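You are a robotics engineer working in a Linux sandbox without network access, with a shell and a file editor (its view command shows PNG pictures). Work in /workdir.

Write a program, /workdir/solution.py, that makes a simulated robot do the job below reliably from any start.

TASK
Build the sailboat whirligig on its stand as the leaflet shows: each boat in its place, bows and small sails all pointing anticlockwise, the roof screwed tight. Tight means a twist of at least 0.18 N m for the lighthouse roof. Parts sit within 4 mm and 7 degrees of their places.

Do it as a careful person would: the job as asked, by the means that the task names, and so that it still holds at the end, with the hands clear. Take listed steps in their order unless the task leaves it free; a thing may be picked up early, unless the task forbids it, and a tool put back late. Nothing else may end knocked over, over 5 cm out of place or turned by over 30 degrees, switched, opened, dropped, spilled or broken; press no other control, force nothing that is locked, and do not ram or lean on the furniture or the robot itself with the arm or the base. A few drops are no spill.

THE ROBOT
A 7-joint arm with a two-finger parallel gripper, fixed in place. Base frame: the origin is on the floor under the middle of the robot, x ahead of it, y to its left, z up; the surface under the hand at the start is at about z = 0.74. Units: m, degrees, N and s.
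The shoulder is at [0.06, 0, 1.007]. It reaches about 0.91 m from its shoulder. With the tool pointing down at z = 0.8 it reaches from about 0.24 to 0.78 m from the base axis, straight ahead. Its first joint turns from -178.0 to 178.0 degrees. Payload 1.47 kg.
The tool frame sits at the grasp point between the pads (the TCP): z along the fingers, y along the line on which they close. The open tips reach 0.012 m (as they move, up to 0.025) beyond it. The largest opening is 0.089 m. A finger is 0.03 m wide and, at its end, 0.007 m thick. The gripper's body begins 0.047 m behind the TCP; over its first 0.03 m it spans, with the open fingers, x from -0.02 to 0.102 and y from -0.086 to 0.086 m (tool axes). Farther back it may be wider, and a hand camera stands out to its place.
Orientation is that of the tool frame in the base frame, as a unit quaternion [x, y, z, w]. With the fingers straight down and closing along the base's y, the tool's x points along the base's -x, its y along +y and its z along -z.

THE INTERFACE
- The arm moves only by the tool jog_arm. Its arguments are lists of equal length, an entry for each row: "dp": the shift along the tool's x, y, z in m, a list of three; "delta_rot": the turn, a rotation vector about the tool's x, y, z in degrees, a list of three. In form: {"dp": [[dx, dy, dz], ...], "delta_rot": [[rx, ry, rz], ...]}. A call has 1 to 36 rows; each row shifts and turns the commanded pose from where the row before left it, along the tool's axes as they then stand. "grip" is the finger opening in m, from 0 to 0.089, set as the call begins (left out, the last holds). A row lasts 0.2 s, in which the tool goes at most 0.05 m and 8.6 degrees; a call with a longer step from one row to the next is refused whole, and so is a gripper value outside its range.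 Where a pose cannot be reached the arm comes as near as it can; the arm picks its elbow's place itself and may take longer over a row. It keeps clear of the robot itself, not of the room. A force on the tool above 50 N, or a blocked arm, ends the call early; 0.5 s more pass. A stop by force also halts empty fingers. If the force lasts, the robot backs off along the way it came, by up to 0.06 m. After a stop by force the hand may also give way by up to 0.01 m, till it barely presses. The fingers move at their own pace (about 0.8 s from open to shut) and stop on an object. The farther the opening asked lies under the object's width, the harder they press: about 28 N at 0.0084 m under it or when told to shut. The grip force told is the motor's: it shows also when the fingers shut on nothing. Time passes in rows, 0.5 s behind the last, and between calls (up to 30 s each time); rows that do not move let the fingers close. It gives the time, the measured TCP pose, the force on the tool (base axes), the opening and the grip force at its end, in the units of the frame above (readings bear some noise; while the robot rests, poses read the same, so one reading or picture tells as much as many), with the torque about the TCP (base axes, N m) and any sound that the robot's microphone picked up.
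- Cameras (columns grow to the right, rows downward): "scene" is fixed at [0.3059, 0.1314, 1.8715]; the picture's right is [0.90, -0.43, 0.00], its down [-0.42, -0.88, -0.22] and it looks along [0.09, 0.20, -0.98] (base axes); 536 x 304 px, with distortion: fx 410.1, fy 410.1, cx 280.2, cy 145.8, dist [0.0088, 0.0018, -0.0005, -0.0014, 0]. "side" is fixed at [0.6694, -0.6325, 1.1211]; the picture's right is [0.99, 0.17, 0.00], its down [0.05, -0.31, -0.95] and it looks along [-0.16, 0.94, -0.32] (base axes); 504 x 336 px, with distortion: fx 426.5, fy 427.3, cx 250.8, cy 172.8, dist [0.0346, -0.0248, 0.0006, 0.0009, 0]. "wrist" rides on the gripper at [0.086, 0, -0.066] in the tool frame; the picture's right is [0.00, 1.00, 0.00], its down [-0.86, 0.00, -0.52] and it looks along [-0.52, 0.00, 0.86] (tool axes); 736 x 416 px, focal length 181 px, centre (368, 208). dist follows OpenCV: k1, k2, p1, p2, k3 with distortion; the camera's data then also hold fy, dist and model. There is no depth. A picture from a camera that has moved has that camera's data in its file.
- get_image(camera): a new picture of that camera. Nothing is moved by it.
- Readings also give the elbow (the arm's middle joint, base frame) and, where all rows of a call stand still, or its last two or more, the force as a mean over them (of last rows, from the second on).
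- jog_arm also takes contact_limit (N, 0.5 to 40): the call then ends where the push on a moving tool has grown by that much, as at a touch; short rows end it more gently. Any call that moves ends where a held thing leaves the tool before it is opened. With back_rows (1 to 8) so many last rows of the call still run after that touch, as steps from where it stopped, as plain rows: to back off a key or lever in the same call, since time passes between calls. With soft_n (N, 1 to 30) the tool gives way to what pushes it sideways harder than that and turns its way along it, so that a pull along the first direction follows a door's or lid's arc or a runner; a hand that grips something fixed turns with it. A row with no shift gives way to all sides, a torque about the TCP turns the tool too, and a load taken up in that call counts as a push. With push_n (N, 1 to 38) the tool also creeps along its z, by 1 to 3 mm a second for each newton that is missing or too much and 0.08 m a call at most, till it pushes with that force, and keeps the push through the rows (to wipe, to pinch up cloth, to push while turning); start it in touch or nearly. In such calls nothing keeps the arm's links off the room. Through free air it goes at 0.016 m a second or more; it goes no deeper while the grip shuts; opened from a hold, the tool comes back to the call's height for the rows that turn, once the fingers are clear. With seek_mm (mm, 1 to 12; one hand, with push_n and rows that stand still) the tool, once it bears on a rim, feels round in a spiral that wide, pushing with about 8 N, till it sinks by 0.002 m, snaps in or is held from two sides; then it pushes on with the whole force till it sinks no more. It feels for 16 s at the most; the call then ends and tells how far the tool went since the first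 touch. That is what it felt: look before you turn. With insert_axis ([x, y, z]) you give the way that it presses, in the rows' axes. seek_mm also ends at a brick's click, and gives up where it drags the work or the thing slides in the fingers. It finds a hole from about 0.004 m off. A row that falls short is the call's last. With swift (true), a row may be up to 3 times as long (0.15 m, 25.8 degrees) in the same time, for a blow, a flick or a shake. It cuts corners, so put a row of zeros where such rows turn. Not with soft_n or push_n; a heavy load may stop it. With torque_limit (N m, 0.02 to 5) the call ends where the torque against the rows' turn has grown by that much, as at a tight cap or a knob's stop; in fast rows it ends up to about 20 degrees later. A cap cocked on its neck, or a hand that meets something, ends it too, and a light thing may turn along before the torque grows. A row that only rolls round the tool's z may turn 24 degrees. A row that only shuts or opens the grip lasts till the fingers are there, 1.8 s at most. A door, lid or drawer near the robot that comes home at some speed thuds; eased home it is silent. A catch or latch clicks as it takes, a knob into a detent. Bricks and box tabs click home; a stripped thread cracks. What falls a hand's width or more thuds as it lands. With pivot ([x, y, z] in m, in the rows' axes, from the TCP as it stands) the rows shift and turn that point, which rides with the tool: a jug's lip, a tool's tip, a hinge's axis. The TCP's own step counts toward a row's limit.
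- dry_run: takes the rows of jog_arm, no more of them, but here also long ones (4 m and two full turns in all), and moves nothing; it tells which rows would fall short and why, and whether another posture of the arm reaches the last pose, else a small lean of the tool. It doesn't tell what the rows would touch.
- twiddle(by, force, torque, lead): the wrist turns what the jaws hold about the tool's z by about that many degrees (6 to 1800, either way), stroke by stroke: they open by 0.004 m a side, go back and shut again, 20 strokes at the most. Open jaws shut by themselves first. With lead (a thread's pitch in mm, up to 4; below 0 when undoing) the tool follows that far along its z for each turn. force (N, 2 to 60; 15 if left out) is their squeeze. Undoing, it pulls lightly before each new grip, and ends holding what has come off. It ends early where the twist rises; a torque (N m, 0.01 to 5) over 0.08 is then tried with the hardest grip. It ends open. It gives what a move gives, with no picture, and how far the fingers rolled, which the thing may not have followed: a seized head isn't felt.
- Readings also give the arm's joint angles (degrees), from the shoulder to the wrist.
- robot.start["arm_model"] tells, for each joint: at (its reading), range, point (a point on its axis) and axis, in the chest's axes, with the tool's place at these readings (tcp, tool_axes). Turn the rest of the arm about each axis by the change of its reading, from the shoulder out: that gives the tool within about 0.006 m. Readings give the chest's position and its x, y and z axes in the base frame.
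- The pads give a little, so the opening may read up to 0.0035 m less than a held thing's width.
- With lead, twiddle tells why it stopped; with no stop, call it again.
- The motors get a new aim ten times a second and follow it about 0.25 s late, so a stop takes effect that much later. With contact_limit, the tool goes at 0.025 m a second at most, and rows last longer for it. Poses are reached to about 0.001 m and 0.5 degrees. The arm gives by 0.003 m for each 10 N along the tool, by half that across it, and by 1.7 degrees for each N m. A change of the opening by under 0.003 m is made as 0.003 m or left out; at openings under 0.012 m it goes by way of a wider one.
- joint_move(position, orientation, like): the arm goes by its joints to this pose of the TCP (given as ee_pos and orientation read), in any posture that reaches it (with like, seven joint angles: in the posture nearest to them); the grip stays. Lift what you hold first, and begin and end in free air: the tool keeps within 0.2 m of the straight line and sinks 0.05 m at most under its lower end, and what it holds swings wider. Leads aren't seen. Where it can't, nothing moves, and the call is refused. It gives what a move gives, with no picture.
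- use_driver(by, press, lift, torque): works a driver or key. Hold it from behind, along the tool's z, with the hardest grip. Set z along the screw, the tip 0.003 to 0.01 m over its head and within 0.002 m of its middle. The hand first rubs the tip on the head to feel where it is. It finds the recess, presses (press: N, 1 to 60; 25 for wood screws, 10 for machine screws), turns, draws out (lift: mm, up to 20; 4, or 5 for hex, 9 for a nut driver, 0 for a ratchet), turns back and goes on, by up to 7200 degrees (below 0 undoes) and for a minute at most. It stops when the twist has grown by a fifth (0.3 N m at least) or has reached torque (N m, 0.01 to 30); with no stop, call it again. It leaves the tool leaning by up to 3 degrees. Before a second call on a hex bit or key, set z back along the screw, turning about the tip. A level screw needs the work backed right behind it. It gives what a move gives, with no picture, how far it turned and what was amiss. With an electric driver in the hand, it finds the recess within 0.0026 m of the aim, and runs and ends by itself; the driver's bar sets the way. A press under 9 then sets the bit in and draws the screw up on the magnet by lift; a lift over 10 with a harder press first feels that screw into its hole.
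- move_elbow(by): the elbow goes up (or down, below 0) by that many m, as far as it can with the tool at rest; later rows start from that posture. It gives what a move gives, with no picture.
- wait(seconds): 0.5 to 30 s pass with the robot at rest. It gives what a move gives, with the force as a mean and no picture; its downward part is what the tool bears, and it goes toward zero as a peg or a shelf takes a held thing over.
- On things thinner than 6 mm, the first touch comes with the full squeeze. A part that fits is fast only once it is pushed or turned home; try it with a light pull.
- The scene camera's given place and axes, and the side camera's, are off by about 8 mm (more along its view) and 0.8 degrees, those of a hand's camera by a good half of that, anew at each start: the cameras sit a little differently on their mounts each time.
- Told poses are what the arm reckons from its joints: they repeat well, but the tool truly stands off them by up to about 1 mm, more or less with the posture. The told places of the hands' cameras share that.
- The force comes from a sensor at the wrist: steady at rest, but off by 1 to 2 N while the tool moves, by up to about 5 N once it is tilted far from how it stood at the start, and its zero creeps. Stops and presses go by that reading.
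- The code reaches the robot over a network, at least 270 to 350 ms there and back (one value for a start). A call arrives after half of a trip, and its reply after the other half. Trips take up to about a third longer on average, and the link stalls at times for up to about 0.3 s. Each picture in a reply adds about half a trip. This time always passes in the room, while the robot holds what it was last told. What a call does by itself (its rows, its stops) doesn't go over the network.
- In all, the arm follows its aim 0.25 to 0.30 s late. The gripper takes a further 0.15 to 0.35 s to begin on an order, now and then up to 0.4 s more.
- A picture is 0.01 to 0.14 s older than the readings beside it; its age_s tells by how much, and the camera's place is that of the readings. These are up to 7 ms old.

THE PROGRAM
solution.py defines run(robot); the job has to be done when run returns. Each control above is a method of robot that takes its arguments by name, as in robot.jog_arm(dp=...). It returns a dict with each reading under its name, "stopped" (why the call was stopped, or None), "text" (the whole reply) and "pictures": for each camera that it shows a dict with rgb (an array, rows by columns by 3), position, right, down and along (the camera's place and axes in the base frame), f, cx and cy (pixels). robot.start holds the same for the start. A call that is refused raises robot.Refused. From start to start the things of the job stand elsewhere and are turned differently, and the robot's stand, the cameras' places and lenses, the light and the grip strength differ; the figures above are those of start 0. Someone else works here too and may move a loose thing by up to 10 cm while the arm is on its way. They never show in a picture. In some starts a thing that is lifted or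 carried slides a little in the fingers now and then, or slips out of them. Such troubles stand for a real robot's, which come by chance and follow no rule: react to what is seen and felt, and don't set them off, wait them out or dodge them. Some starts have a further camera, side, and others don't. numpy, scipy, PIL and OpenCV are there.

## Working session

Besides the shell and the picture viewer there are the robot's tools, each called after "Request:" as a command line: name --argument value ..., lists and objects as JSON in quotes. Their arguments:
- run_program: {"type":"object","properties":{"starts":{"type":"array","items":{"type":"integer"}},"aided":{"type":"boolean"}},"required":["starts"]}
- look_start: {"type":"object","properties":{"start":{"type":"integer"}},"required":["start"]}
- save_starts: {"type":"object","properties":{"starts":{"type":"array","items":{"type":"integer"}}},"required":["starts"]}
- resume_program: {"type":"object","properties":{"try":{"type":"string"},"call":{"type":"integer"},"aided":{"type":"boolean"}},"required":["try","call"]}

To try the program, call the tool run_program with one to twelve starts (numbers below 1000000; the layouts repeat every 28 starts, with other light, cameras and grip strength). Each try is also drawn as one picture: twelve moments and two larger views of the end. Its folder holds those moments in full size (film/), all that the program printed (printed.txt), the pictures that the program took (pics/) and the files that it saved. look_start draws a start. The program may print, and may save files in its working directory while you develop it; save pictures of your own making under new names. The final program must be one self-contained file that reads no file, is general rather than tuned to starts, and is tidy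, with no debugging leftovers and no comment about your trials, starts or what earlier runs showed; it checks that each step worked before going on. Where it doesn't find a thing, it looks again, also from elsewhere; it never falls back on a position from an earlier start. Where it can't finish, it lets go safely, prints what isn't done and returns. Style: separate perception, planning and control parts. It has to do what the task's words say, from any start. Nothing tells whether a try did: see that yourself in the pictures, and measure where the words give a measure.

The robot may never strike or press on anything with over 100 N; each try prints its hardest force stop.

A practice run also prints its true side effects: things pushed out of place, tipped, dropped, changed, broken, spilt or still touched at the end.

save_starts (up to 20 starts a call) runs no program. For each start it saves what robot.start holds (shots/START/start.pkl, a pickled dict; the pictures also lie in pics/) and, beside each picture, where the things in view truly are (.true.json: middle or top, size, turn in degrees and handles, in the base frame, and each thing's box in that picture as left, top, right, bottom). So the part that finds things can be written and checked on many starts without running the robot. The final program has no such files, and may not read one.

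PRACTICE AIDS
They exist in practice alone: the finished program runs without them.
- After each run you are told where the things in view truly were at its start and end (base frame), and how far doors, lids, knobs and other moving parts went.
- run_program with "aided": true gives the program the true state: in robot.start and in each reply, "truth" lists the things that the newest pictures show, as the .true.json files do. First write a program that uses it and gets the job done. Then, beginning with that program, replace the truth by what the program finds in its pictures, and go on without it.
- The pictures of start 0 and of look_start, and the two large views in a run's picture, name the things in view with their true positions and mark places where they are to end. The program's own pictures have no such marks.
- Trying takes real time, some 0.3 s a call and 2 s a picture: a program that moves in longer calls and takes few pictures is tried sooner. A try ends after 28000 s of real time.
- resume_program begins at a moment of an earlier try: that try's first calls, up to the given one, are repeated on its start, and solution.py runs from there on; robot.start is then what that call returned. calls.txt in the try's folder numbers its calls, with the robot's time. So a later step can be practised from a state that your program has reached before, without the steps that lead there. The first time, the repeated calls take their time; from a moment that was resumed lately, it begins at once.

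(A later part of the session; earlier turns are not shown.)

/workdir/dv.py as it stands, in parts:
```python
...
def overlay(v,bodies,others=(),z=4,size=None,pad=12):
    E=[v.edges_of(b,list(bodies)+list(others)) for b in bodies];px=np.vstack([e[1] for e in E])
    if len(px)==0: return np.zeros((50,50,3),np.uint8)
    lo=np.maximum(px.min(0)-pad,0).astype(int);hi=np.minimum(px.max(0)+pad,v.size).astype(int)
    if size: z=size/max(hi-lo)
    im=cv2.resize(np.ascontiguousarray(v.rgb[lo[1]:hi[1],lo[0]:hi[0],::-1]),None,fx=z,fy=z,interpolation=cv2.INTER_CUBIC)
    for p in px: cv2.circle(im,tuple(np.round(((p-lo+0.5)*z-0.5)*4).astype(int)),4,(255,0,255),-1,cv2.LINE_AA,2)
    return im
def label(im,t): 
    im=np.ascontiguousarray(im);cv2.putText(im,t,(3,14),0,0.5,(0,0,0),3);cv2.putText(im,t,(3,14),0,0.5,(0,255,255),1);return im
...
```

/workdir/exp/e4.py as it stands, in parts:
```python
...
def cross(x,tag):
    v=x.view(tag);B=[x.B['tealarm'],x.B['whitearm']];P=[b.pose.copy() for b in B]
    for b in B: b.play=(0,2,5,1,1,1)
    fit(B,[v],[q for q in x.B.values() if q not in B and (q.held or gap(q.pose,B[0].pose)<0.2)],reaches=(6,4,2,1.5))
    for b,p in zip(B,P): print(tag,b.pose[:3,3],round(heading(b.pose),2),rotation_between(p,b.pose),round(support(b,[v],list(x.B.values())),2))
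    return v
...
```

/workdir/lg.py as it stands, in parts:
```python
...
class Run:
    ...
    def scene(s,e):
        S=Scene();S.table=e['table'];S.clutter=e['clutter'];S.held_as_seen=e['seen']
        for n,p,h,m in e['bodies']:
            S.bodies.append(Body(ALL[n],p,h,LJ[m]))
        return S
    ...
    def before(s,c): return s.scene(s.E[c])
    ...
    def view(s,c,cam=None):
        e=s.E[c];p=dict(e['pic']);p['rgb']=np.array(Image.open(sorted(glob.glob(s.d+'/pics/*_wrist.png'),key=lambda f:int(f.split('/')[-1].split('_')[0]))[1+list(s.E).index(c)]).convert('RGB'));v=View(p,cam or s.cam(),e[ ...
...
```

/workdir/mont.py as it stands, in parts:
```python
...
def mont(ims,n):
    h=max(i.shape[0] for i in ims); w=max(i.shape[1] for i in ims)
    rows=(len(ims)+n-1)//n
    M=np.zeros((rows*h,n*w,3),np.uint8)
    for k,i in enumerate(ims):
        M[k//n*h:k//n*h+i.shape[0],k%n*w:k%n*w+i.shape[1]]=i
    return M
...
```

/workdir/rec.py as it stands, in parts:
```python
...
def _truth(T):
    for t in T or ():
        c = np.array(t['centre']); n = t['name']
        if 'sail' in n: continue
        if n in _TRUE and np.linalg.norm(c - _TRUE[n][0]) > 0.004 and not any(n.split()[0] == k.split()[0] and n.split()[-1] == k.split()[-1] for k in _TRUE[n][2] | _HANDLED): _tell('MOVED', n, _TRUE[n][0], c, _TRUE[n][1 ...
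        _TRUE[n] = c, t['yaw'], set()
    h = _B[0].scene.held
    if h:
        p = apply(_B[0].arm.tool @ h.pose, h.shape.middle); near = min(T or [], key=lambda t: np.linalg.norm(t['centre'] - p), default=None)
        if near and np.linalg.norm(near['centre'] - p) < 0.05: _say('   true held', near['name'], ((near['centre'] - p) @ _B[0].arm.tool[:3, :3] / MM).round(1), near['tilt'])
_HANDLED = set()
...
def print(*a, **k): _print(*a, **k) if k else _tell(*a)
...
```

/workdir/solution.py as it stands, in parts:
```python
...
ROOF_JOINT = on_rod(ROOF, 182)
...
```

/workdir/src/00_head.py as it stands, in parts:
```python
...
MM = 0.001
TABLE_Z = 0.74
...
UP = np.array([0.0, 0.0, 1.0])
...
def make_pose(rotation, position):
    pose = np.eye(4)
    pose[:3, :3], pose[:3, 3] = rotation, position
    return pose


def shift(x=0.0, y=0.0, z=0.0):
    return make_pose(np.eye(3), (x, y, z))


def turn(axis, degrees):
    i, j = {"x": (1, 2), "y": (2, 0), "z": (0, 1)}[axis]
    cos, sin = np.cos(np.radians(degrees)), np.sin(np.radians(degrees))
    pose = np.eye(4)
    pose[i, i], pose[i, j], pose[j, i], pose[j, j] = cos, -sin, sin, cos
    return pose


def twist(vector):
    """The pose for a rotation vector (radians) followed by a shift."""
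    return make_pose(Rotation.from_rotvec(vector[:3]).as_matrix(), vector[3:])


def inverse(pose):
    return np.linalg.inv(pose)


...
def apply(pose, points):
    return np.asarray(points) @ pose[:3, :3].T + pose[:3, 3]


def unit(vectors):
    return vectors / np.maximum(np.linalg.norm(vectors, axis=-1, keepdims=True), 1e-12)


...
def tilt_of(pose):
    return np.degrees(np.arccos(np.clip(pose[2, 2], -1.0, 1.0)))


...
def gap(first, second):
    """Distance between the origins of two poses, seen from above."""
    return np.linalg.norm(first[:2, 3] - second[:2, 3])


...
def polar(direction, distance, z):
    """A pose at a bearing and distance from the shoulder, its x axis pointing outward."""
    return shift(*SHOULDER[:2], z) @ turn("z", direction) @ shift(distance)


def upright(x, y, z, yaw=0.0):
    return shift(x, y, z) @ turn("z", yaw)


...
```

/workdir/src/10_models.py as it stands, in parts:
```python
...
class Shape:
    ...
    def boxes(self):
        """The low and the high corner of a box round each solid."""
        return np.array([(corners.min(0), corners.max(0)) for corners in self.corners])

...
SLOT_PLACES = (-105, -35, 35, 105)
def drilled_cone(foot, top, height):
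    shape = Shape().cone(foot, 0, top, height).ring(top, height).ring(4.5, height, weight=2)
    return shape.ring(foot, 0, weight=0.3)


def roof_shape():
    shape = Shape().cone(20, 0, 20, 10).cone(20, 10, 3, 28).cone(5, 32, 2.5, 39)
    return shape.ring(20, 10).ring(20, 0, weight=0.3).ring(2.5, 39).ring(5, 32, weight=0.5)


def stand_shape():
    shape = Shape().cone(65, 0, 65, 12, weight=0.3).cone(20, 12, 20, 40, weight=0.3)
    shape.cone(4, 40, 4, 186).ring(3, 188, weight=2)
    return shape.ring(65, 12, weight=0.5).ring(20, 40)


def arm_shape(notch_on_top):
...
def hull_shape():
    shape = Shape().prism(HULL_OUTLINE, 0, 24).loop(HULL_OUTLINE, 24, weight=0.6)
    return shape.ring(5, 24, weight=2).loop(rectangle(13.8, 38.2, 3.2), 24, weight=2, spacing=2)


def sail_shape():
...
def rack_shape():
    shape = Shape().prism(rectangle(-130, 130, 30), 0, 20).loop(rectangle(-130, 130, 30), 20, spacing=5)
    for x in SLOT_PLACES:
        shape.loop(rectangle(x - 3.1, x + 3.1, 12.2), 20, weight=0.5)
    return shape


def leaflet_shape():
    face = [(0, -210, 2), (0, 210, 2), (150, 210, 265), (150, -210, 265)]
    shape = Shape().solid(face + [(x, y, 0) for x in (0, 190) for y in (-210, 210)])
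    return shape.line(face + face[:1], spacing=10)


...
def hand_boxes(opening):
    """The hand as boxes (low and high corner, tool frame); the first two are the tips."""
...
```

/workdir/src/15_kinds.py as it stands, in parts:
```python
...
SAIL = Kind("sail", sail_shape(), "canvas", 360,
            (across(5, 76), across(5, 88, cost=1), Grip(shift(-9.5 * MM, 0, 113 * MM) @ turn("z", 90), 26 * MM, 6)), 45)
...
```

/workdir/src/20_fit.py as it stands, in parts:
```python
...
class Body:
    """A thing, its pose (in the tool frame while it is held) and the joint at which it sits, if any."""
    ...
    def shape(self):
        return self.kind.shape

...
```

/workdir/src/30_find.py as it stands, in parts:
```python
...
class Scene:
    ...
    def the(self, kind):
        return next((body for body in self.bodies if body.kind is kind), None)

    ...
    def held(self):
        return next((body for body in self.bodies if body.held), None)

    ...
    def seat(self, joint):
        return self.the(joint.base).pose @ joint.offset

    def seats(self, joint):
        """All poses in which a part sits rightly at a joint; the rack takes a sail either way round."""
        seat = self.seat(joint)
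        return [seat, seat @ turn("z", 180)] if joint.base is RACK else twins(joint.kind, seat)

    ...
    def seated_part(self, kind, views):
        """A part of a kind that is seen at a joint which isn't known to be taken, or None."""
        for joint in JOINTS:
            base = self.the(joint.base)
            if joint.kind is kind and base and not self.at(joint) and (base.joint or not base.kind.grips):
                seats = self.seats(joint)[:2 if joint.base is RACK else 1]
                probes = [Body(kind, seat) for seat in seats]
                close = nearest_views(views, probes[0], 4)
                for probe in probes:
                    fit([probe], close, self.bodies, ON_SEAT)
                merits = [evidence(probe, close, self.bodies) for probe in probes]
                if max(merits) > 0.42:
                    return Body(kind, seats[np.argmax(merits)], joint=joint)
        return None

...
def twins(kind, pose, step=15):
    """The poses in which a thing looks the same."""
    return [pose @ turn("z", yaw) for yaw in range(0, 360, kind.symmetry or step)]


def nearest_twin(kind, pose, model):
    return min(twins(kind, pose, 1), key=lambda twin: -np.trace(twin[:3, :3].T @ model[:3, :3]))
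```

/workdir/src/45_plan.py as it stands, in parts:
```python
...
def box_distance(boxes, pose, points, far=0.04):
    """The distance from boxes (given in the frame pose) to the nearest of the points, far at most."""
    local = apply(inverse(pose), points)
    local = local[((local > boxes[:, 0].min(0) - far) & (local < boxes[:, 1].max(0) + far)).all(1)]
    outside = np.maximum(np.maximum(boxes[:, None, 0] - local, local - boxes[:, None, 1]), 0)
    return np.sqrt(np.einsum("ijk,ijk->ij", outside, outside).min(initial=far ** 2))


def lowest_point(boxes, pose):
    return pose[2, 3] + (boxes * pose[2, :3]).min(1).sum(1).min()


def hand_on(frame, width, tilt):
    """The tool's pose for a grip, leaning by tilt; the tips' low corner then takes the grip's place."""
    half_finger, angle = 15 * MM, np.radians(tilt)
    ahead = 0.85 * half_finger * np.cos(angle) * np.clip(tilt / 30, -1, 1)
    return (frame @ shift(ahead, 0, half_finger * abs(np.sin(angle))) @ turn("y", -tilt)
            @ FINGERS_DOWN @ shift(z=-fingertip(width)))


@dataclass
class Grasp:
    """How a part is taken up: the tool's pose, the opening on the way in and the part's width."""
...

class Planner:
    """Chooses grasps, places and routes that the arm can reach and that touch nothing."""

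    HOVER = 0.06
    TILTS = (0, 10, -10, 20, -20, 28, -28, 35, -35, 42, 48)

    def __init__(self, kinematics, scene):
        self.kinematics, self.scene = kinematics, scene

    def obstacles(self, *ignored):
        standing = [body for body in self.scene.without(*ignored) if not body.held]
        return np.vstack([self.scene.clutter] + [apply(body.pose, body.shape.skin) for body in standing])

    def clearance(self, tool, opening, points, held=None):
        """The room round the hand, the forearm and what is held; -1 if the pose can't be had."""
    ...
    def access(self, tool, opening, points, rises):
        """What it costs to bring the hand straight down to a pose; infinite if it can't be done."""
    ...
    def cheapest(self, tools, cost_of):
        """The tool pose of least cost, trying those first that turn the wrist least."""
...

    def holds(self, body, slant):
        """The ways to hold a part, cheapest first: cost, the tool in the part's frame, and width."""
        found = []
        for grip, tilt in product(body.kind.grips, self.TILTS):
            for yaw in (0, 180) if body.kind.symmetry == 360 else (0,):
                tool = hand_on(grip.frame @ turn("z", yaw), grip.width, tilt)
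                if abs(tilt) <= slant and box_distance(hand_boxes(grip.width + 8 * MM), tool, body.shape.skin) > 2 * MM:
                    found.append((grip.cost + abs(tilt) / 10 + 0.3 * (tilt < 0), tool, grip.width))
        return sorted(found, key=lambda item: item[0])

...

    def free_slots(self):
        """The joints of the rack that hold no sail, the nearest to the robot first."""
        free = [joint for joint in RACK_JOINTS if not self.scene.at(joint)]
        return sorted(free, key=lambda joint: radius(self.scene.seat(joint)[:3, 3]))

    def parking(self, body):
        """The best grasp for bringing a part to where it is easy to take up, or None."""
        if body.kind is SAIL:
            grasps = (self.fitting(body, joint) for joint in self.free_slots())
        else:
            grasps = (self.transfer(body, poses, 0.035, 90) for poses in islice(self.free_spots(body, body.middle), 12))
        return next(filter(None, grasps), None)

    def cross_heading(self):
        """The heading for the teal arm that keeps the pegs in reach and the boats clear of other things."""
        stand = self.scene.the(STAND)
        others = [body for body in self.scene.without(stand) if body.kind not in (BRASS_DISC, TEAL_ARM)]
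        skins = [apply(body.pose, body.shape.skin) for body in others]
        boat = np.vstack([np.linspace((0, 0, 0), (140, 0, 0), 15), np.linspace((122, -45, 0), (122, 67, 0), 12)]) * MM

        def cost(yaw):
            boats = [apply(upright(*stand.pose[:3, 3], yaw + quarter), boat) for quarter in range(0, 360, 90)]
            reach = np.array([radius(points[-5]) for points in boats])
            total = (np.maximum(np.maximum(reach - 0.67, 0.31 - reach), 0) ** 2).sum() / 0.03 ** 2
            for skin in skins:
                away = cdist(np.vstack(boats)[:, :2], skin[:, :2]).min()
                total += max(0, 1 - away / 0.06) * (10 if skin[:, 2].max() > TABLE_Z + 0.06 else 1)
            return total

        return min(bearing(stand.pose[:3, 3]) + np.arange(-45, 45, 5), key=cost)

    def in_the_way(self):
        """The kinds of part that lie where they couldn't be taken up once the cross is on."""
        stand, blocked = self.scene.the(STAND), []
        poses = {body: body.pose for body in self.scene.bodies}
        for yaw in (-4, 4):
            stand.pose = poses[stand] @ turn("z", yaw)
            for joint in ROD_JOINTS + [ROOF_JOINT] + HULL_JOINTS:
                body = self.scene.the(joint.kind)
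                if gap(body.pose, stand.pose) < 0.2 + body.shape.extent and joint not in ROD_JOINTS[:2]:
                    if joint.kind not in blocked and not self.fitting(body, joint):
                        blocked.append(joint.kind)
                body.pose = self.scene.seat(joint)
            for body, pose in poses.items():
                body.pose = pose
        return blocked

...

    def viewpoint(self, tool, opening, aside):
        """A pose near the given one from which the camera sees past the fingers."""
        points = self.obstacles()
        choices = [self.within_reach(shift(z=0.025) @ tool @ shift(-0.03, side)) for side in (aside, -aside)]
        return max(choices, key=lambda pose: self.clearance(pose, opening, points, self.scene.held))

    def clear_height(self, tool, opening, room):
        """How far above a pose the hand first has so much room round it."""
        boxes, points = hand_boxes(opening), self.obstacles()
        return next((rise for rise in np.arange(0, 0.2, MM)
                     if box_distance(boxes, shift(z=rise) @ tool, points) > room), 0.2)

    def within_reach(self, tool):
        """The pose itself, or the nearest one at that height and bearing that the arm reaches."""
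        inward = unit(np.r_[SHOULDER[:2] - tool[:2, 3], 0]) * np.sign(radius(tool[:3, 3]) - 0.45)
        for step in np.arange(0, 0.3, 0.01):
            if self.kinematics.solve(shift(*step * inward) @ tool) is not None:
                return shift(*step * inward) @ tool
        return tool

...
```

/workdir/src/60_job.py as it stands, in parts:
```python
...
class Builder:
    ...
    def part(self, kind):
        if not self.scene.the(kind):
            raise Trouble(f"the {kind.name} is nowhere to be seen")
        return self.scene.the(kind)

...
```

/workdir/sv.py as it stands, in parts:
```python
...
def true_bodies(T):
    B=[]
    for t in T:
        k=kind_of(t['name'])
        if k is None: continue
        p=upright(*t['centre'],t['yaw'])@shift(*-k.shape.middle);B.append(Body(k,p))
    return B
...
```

View /workdir/v/a.png

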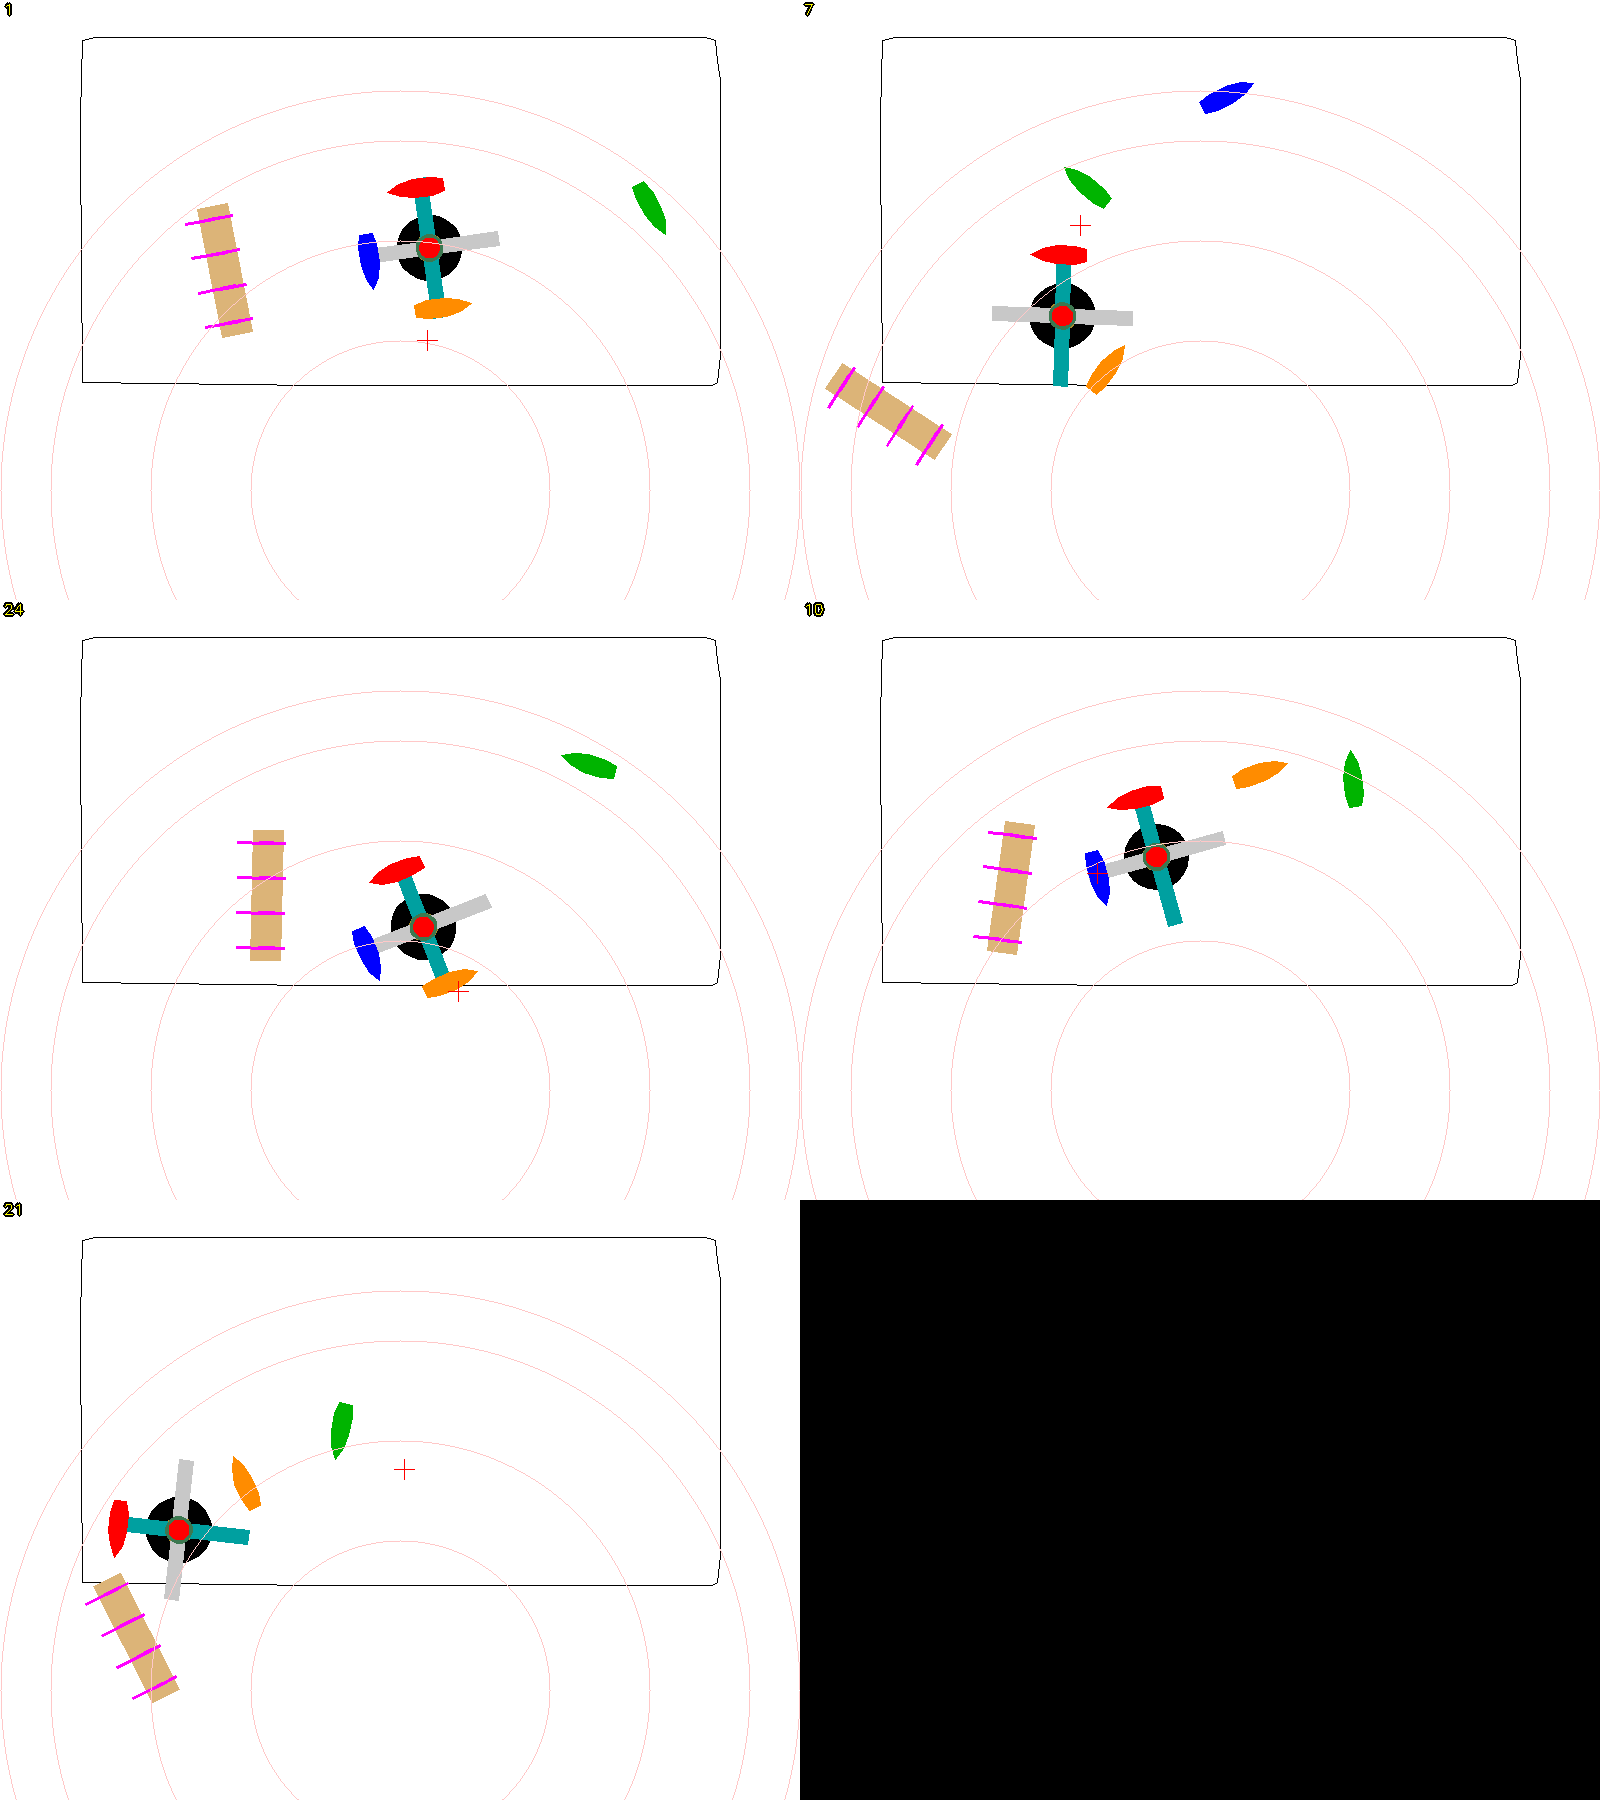

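```bash
cd /workdir && for r in 1 2 3 4 5 6; do echo "== $r"; grep -E "true held| held (True|False)" runs/020_start$r/trace.txt | sed 's/free.*\] \([01]\.[0-9]*\) \[.*/\1/' | paste - - | awk '{$2="";print}' | sed 's/true held//; s/ [0-9]* [0-9.]* held//' | tr -s ' ' | cut -c1-120 | awk '{print}' | python3 -c "
import sys,re
for l in sys.stdin:
    n=[float(x) for x in re.findall(r'-?\d+\.\d*',l)]
    if max(map(abs,n[:6]))>1.6: print(l.rstrip())
"; done
```

```text
== 1
== 2
429 held True [ 0.3 0.3 -2.2] [ 0. -1.2 0. ] 0.82 453 1208.0 wooden sail [-0.7 0.3 -0. ] 0
518 wooden sail [-0. 0.6 -0.1] 0 521 1375.5 true held wooden sail [ 0.5 -0.7 0.1] 0
== 3
58 brass bearing disc [-1.1 -0.4 0.6] 0 True [-2.8 -0.2 1.6] [0. 0.5 0. ] 0.81
251 gallery disc [-0.7 0.2 0.4] 0 True [-2.6 0. 1.7] [ 0. 0.4 -0. ] 0.84
== 4
== 5
442 held True [ 4.3 0.4 -0.6] [ 0. 1.3 -0. ] 0.81
== 6
81 white cross arm [0.7 0.3 3.2] 1 True [-0.1 -0.1 3. ] [ 0. -1. 0.] 0.93
244 held True [-0.1 -0.3 2.8] [-0. -1.2 -0. ] 0.90 262 783.7 green boat hull [-0. 0.4 -0.1] 0
279 held True [-3.9 -1.6 1.2] [ 0. -0.4 0. ] 0.55
```

```bash
cd /workdir && grep -E "true held" runs/020_start6/trace.txt | cut -c1-100;  awk '$1>=236 && $1<=252' runs/020_start6/trace.txt | cut -c1-200; cat > q2.py <<'E'
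from lg import *
ims=[]
R=Run('020_start6')
S=R.before(279)
for c in (276,279):
    v=R.view(c);b=S.held
    ims.append(label(overlay(v,[b],S.bodies,size=600,pad=40),str(c)))
    b=Body(SAIL,S.held_as_seen,True)
    T=true_bodies(R.E[c]['truth']) if 0 else None
print(v.tool,S.held.pose)
cv2.imwrite('v/a.png',mont(ims,4))
E
python3 q2.py
```

```text
  45  162.5    true held brass bearing disc [ 0.3 -0.2 -0.4] 0
  63  201.8    true held teal cross arm [ 0.5 -0.3  0.2] 0
  81  243.7    true held white cross arm [0.7 0.3 3.2] 1
  99  286.7    true held white tower piece [ 0.5 -0.3 -0. ] 0
 118  333.1    true held black tower piece [ 0.2 -0.5  0.2] 0
 136  374.6    true held gallery disc [-0.2 -0.4  0.5] 0
 153  411.8    true held lantern bead [ 0.4 -0.5 -0.1] 0
 209  656.2    true held red boat hull [ 0.3 -0.4 -0.1] 0
 227  700.6    true held blue boat hull [ 0.2 -0.3 -0.1] 0
 244  740.6    true held orange boat hull [ 0.2 -0.   2.9] 2
 262  783.7    true held green boat hull [-0.   0.4 -0.1] 0
 279  833.4    true held wooden sail [ 0.7 -1.7 -6.6] 2
 236  724.4  sight orange hull True [-3.  -0.3 -0. ] [ 0.   0.  -2.9] 0.90 0.93
 239  730.3  sight orange hull True [-0.1 -0.2  0. ] [ 0.   0.  -0.2] 0.91 0.79
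 241  733.1  seize orange hull True off [ 0.3 -0.7  0.7] [0.1 0.2 0. ] bias [-0.1 -0.2  0.3] [-0.  -0.3  0. ] w 0.036 tilt 0 [-25  50 -17  78  15  54 -85]
 244  740.6    true held orange boat hull [ 0.2 -0.   2.9] 2
 244  740.6  sight stand True [0.9 0.1 0. ] [0.  0.  0.1] 0.62 0.63
 244  740.6  closely teal arm [-0.4 -0.2  0. ] [ 0.  0. -0.] 0.86
 244  740.6  held True [-0.1 -0.3  2.8] [-0.  -1.2 -0. ] free [-0.1  0.   0.1] [-0.  -0.1 -0. ] 0.90 [  1 -34  -9 163  -6  50  61]
 246  748.2  down taps 1 [-0.1] F [0.0, 0.3, 0.8]
 246  748.2  let go [ 0.1  0.2 -0.1] [ 0.1 -0.  -0.1] F [0.0, 0.3, 0.8]
 250  753.5  sight stand True [-0.2  0.   0. ] [ 0.  0. -0.] 0.62 0.61
 250  753.5  mounted orange hull -0.7 yaw 27.0
[[ 0.8712  0.4674  0.1502  0.3752]
 [ 0.4602 -0.884   0.082  -0.1029]
 [ 0.1711 -0.0023 -0.9852  0.9867]
 [ 0.      0.      0.      1.    ]] [[ 0.      0.9847  0.1745 -0.0251]
 [ 1.      0.      0.      0.0095]
 [ 0.      0.1745 -0.9847  0.1378]
 [ 0.      0.      0.      1.    ]]
```

View /workdir/v/a.png

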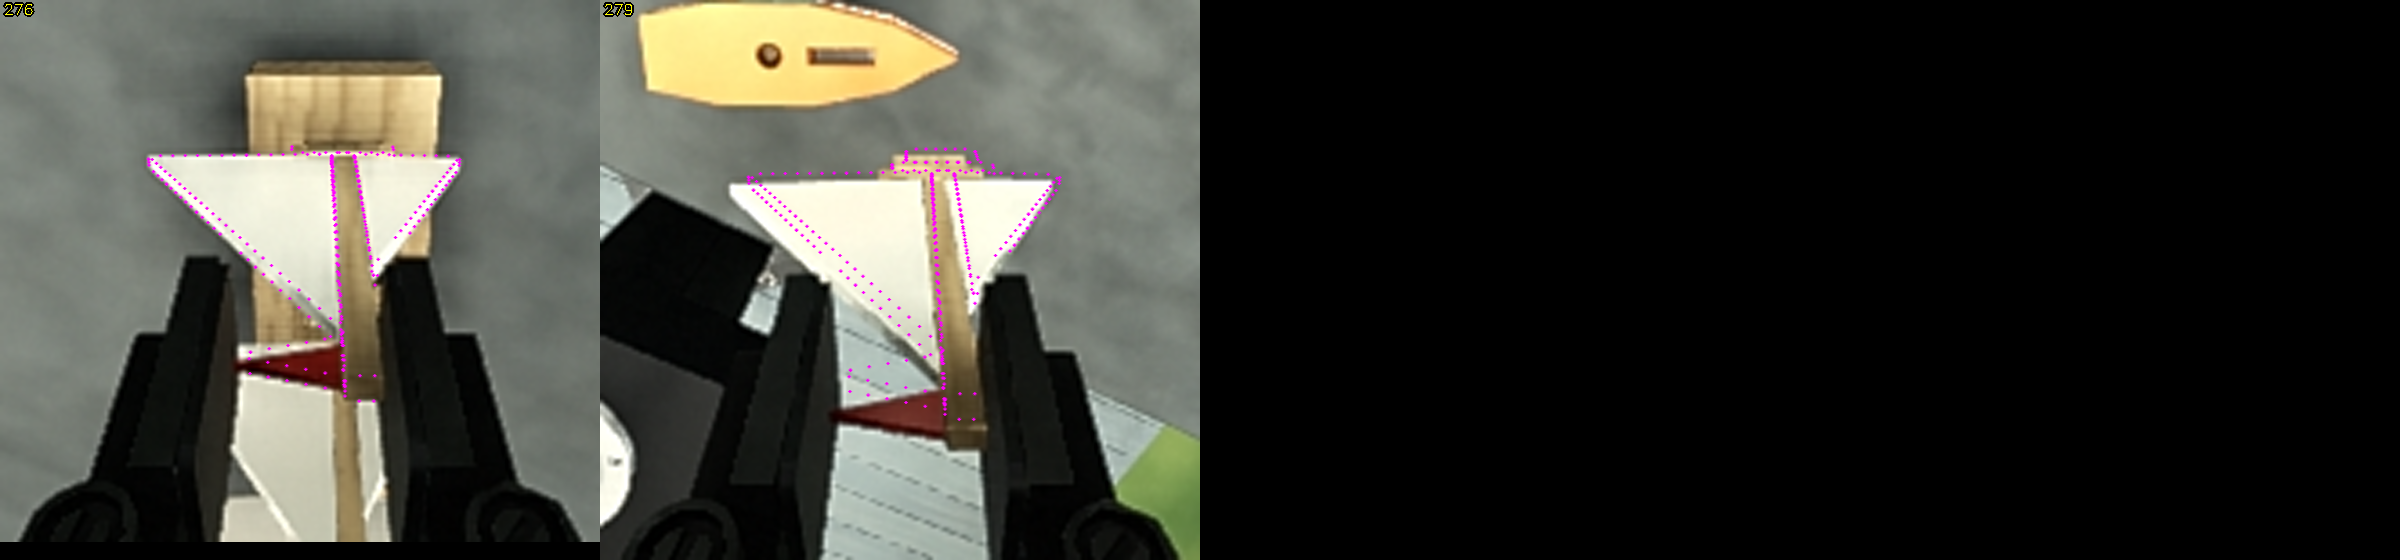

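```bash
cd /workdir && cp -r src src_v1 && cat > src/15_kinds.py <<'E'


@dataclass(frozen=True, eq=False)
class Grip:
    """A way to pinch a part: the jaws close along axis onto point, and their tips reach depth past it.

    A makeshift grip leaves the part's pose in the hand in doubt, and serves only to shift it.
    """
    point: np.ndarray
    axis: np.ndarray
    width: float
    depth: float
    cost: float
    makeshift: bool


@dataclass(frozen=True, eq=False)
class Kind:
    """A sort of thing.

    symmetry is the turn about its z axis that leaves it alike (0: any turn), and slant is
    how far the hand may lean when it fits the part.
    """
    name: str
    shape: Shape
    colour: str
    symmetry: int = 360
    grips: tuple = ()
    slant: float = 0.0


@dataclass(frozen=True, eq=False)
class Joint:
    """Where a part sits on the thing that bears it, and how far it slides down to get there."""
    kind: Kind
    base: Kind
    offset: np.ndarray
    depth: float


def pinch(x, z, width, depth, axis=(0, 1, 0), cost=0.0, makeshift=False):
    return Grip(np.array([x, 0, z]) * MM, np.array(axis), width * MM, depth * MM, cost, makeshift)


def askew(z, width, depth):
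    """Grips with the hand leaning sideways, for a part that lies crosswise at the end of the reach."""
    return [pinch(0, z, width, depth, turn("x", roll)[:3, 1], abs(roll) / 3, True) for roll in (10, -10, 18, -18)]


def round_part(name, shape, colour, grip, slant=10):
    return Kind(name, shape, colour, 0, (grip,), slant)


def on_rod(kind, height, yaw=0):
    return Joint(kind, STAND, upright(0, 0, height * MM, yaw), (188 - height) * MM)


def on_peg(kind, arm, end):
    return Joint(kind, arm, turn("z", end) @ shift(122 * MM, 0, 13 * MM) @ turn("z", 90), 15 * MM)


ARM_GRIPS = (pinch(0, 9, 28, 7), *askew(9, 28, 7), pinch(25, 9, 18, 7, UP, makeshift=True),
             pinch(35, 9, 28, 7, cost=3, makeshift=True), pinch(80, 9, 28, 7, cost=9, makeshift=True))
HULL_GRIPS = (pinch(0, 14, 36, 6), *askew(14, 36, 6), pinch(0, 12, 24, 6, UP, makeshift=True))
SAIL_GRIPS = (pinch(0, 82, 5, 6), pinch(0, 94, 5, 6, cost=1), pinch(-9.5, 121.5, 26, 8.5, (1, 0, 0), cost=6))

STAND = Kind("stand", stand_shape(), "black", 0)
RACK = Kind("rack", rack_shape(), "wood", 180)
LEAFLET = Kind("leaflet", leaflet_shape(), "print")
BRASS_DISC = round_part("brass disc", drilled_cone(28, 28, 8), "brass", pinch(0, 5, 56, 2))
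TEAL_ARM = Kind("teal arm", arm_shape(True), "teal", 180, ARM_GRIPS, 10)
WHITE_ARM = Kind("white arm", arm_shape(False), "white", 180, ARM_GRIPS, 10)
WHITE_TOWER = round_part("white tower piece", drilled_cone(26, 22, 45), "white", pinch(0, 34, 46.5, 6))
BLACK_TOWER = round_part("black tower piece", drilled_cone(22, 17, 35), "black", pinch(0, 24, 39, 6))
GALLERY = round_part("gallery disc", drilled_cone(27, 27, 9), "sea green", pinch(0, 5, 54, 3))
LANTERN = round_part("lantern bead", drilled_cone(15, 15, 22), "yellow", pinch(0, 11, 30, 6))
ROOF = round_part("roof", roof_shape(), "red", pinch(0, 5, 40, 3), slant=0)
HULLS = [Kind(colour + " hull", hull_shape(), colour, 360, HULL_GRIPS, 35)
         for colour in ("red", "blue", "orange", "green")]
SAIL = Kind("sail", sail_shape(), "canvas", 360, SAIL_GRIPS, 48)

RACK_JOINTS = [Joint(SAIL, RACK, shift(x * MM, 0, 6 * MM) @ turn("z", 90), 14 * MM) for x in SLOT_PLACES]
ROD_JOINTS = [on_rod(BRASS_DISC, 40), on_rod(TEAL_ARM, 48), on_rod(WHITE_ARM, 48, 90), on_rod(WHITE_TOWER, 66),
              on_rod(BLACK_TOWER, 111), on_rod(GALLERY, 146), on_rod(LANTERN, 155), on_rod(ROOF, 182)]
HULL_JOINTS = [on_peg(HULLS[0], TEAL_ARM, 0), on_peg(HULLS[1], WHITE_ARM, 0),
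               on_peg(HULLS[2], TEAL_ARM, 180), on_peg(HULLS[3], WHITE_ARM, 180)]
SAIL_JOINTS = [Joint(SAIL, hull, shift(26 * MM, 0, 10 * MM), 14 * MM) for hull in HULLS]
LEAFLET_JOINTS = ROD_JOINTS + HULL_JOINTS + SAIL_JOINTS
E
python3 - <<'E'
s=open('/workdir/src/45_plan.py').read()
a=s.index('@dataclass\nclass Grasp');b=s.index('class Planner')
s=s[:a]+'''def grip_frame(grip, pose):
    """For a part at a pose: a frame in it with y along the grip, z upward and its origin where the tips go."""
    up = pose[2, :3]
    ahead = unit(np.cross(grip.axis, up))
    room = apply(pose, grip.point)[2] - TABLE_Z - 0.7 * MM - (grip.width / 2 + 14 * MM) * abs(up @ grip.axis)
    axes = np.column_stack([ahead, grip.axis, np.cross(ahead, grip.axis)])
    return make_pose(axes, grip.point) @ shift(z=-min(grip.depth, room))


def lean_cost(degrees):
    return abs(degrees) / 30 + (degrees / 35) ** 2


def release_pose(shape, hold, width):
    """A held part's pose on the table at the origin, as near to upright as the hand lets it be."""
    axis = unit(np.cross(UP, hold[:3, 2]))
    for lean in np.radians(range(0, 180, 5)):
        pose = twist(np.r_[lean * axis, 0, 0, 0])
        pose = shift(*-apply(pose, shape.middle)[:2], -apply(pose, np.vstack(shape.corners))[:, 2].min()) @ pose
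        if tilt_of(pose @ hold) > 124 and lowest_point(hand_boxes(width + 10 * MM), pose @ hold) > 0.6 * MM:
            break
    return pose


@dataclass
class Grasp:
    """How a part is taken up: by which grip, the tool's pose, and the opening on the way in."""
    cost: float = np.inf
    grip: Grip = None
    tool: np.ndarray = None
    opening: float = 0.0


def cheaper(first, second):
    return second if second.cost < first.cost else first


'''+s[b:]
a=s.index('    def holds(');b=s.index('    def free_slots')
s=s[:a]+'''    def holds(self, body, grips):
        """The ways to hold a part as it lies, cheapest first: cost, grip and the tool in the part's frame."""
        found = []
        for grip, tilt in product(grips, self.TILTS):
            if abs(body.pose[2, :3] @ grip.axis) < 0.4:
                for yaw in (0, 180) if len(lookalikes(body)) < 3 else (0,):
                    hold = hand_on(grip_frame(grip, body.pose) @ turn("z", yaw), grip.width, tilt)
                    if box_distance(hand_boxes(grip.width + 10 * MM), hold, body.shape.skin) > 1.5 * MM:
                        cost = grip.cost + lean_cost(tilt) + lean_cost(180 - tilt_of(hold)) + 0.3 * (tilt < 0)
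                        found.append((cost, grip, hold))
        return sorted(found, key=lambda item: item[0])

    def grasp(self, body, grip, hold):
        """The best way in to a part with a given hold, with the jaws as wide as there is room for."""
        best, points = Grasp(), self.obstacles()
        for spare, least_cost in ((18 * MM, 0), (10 * MM, 1.5), (5 * MM, 2.7)):
            opening = min(grip.width + spare, self.WIDEST)
            if least_cost < best.cost:
                cost, tool = self.cheapest([pose @ hold for pose in lookalikes(body)],
                                           lambda tool: self.access(tool, opening, points, (0, self.HOVER, 0.03)))
                best = cheaper(best, Grasp(cost, grip, tool, opening))
        return best

    def best_grasp(self, body, grips, further_cost):
        """The best grasp of a part, counting what its hold costs afterwards; or None."""
        best = Grasp()
        for cost, grip, hold in self.holds(body, grips):
            if cost < best.cost:
                cost += further_cost(grip, hold)
            if cost < best.cost:
                grasp = self.grasp(body, grip, hold)
                grasp.cost += cost
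                best = cheaper(best, grasp)
        return best if best.grip else None

    def placing(self, poses, depth, hold, width, points):
        """The best of the tool poses that bring a held part down to one of the poses."""
        rises = max(depth - 0.04, 0), max(depth + 0.025, self.HOVER)
        return self.cheapest([pose @ hold for pose in poses],
                             lambda tool: self.access(tool, width + 10 * MM, points, rises))

    def covered(self, body):
        """Whether something is in the way of lifting a part straight up."""
        points = self.obstacles(body)
        return any(body.shape.distance(shift(z=rise) @ body.pose, points) < MM for rise in (0.025, 0.045, self.HOVER))

    def fitting(self, body, joint):
        """The best grasp for fitting a part at a joint, or None."""
        points = self.obstacles(body)

        def further_cost(grip, hold):
            if 180 - tilt_of(hold) > body.kind.slant + 1:
                return np.inf
            return self.placing(self.scene.seats(joint), joint.depth, hold, grip.width, points)[0]

        grips = [grip for grip in body.kind.grips if not grip.makeshift]
        return None if self.covered(body) else self.best_grasp(body, grips, further_cost)

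    def parking(self, body):
        """The best grasp for bringing a part to where it is easy to take up, and nearer to upright; or None."""
        if body.kind is SAIL:
            return next(filter(None, (self.fitting(body, joint) for joint in self.free_slots())), None)

        def further_cost(grip, hold):
            tilt = tilt_of(release_pose(body.shape, hold, grip.width))
            return tilt / 5 if tilt < max(tilt_of(body.pose) - 50, 30) else np.inf

        return None if self.covered(body) else self.best_grasp(body, body.kind.grips, further_cost)

    def squaring(self, body):
        """The best grasp for squaring a part on its seat, or None."""
        grips = [grip for grip in body.kind.grips if grip.axis[2] == 0]
        return self.best_grasp(body, grips, lambda grip, hold: 0.0)

    def free_spot(self, width, near):
        """The tool's pose for putting the held part on bare table, in easy reach and clear of the whirligig."""
        body, points, stand = self.scene.held, self.obstacles(), self.scene.the(STAND)
        hold = inverse(body.pose)
        rest = release_pose(body.shape, hold, width)
        spots = [polar(direction, distance, TABLE_Z)
                 for direction, distance in product(range(-70, 110, 5), np.arange(0.36, 0.65, 0.04))]
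        for spot in sorted(spots, key=lambda spot: gap(spot, near)):
            poses = [pose for pose in (spot @ turn("z", yaw) @ rest for yaw in range(0, 360, 15))
                     if gap(spot, stand.pose) > 0.21 + body.shape.extent / 2
                     and min(map(self.scene.inland, apply(pose, body.shape.boxes.reshape(-1, 3)))) > 0.04
                     and body.shape.distance(pose, points) > 0.03]
            cost, tool = self.placing(poses, 0.035, hold, width, points)
            if len(poses) >= 4 and cost < np.inf:
                return tool
        return None

'''+s[b:]
a=s.index('    def parking(self, body):\n        """The best grasp for bringing a part to where it is easy to take up, or None');b=s.index('    def cross_heading')
s=s[:a]+s[b:]
s=s.replace('''    HOVER = 0.06
    TILTS = (0, 10, -10, 20, -20, 28, -28, 35, -35, 42, 48)
''','''    HOVER = 0.06
    WIDEST = 0.088
    TILTS = (0, 10, -10, 20, -20, 28, -28, 35, -35, 42, 48, 55)
''')
a=s.index('            for joint in ROD_JOINTS + [ROOF_JOINT] + HULL_JOINTS');b=s.index('            for body, pose in poses.items()')
s=s[:a]+'''            for joint in ROD_JOINTS + HULL_JOINTS:
                if body := self.scene.the(joint.kind):
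                    near = gap(body.pose, stand.pose) < 0.2 + body.shape.extent
                    if near and joint not in ROD_JOINTS[:2] and body not in blocked and not self.fitting(body, joint):
                        blocked.append(body)
                    body.pose = self.scene.seat(joint)
'''+s[b:]
s=s.replace('"""The kinds of part that lie where','"""The parts that lie where')
a=s.index('    def viewpoint');b=s.index('    def clear_height')
s=s[:a]+'''    def viewpoint(self, tool, opening, aside):
        """A pose near the given one from which the camera sees past the fingers."""
        points = self.obstacles()
        for rise, back in product((0.025, 0.055, 0.09, 0.13), (0.03, 0.0)):
            poses = [self.within_reach(shift(z=rise) @ tool @ shift(-back, side)) for side in (aside, -aside)]
            rooms = [self.clearance(pose, opening, points, self.scene.held) for pose in poses]
            if max(rooms) > 8 * MM:
                break
        return poses[np.argmax(rooms)]

'''+s[b:]
open('/workdir/src/45_plan.py','w').write(s)

s=open('/workdir/src/30_find.py').read()
s=s.replace('for joint in JOINTS:','for joint in RACK_JOINTS + LEAFLET_JOINTS:')
s=s.replace('''def nearest_twin(''','''def lookalikes(body):
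    """The poses in which a body looks the same and has the same side up."""
    return twins(body.kind, body.pose) if abs(body.pose[2, 2]) > 0.999 else [body.pose]


def nearest_twin(''')
open('/workdir/src/30_find.py','w').write(s)
E
```

```text
(no output)
```

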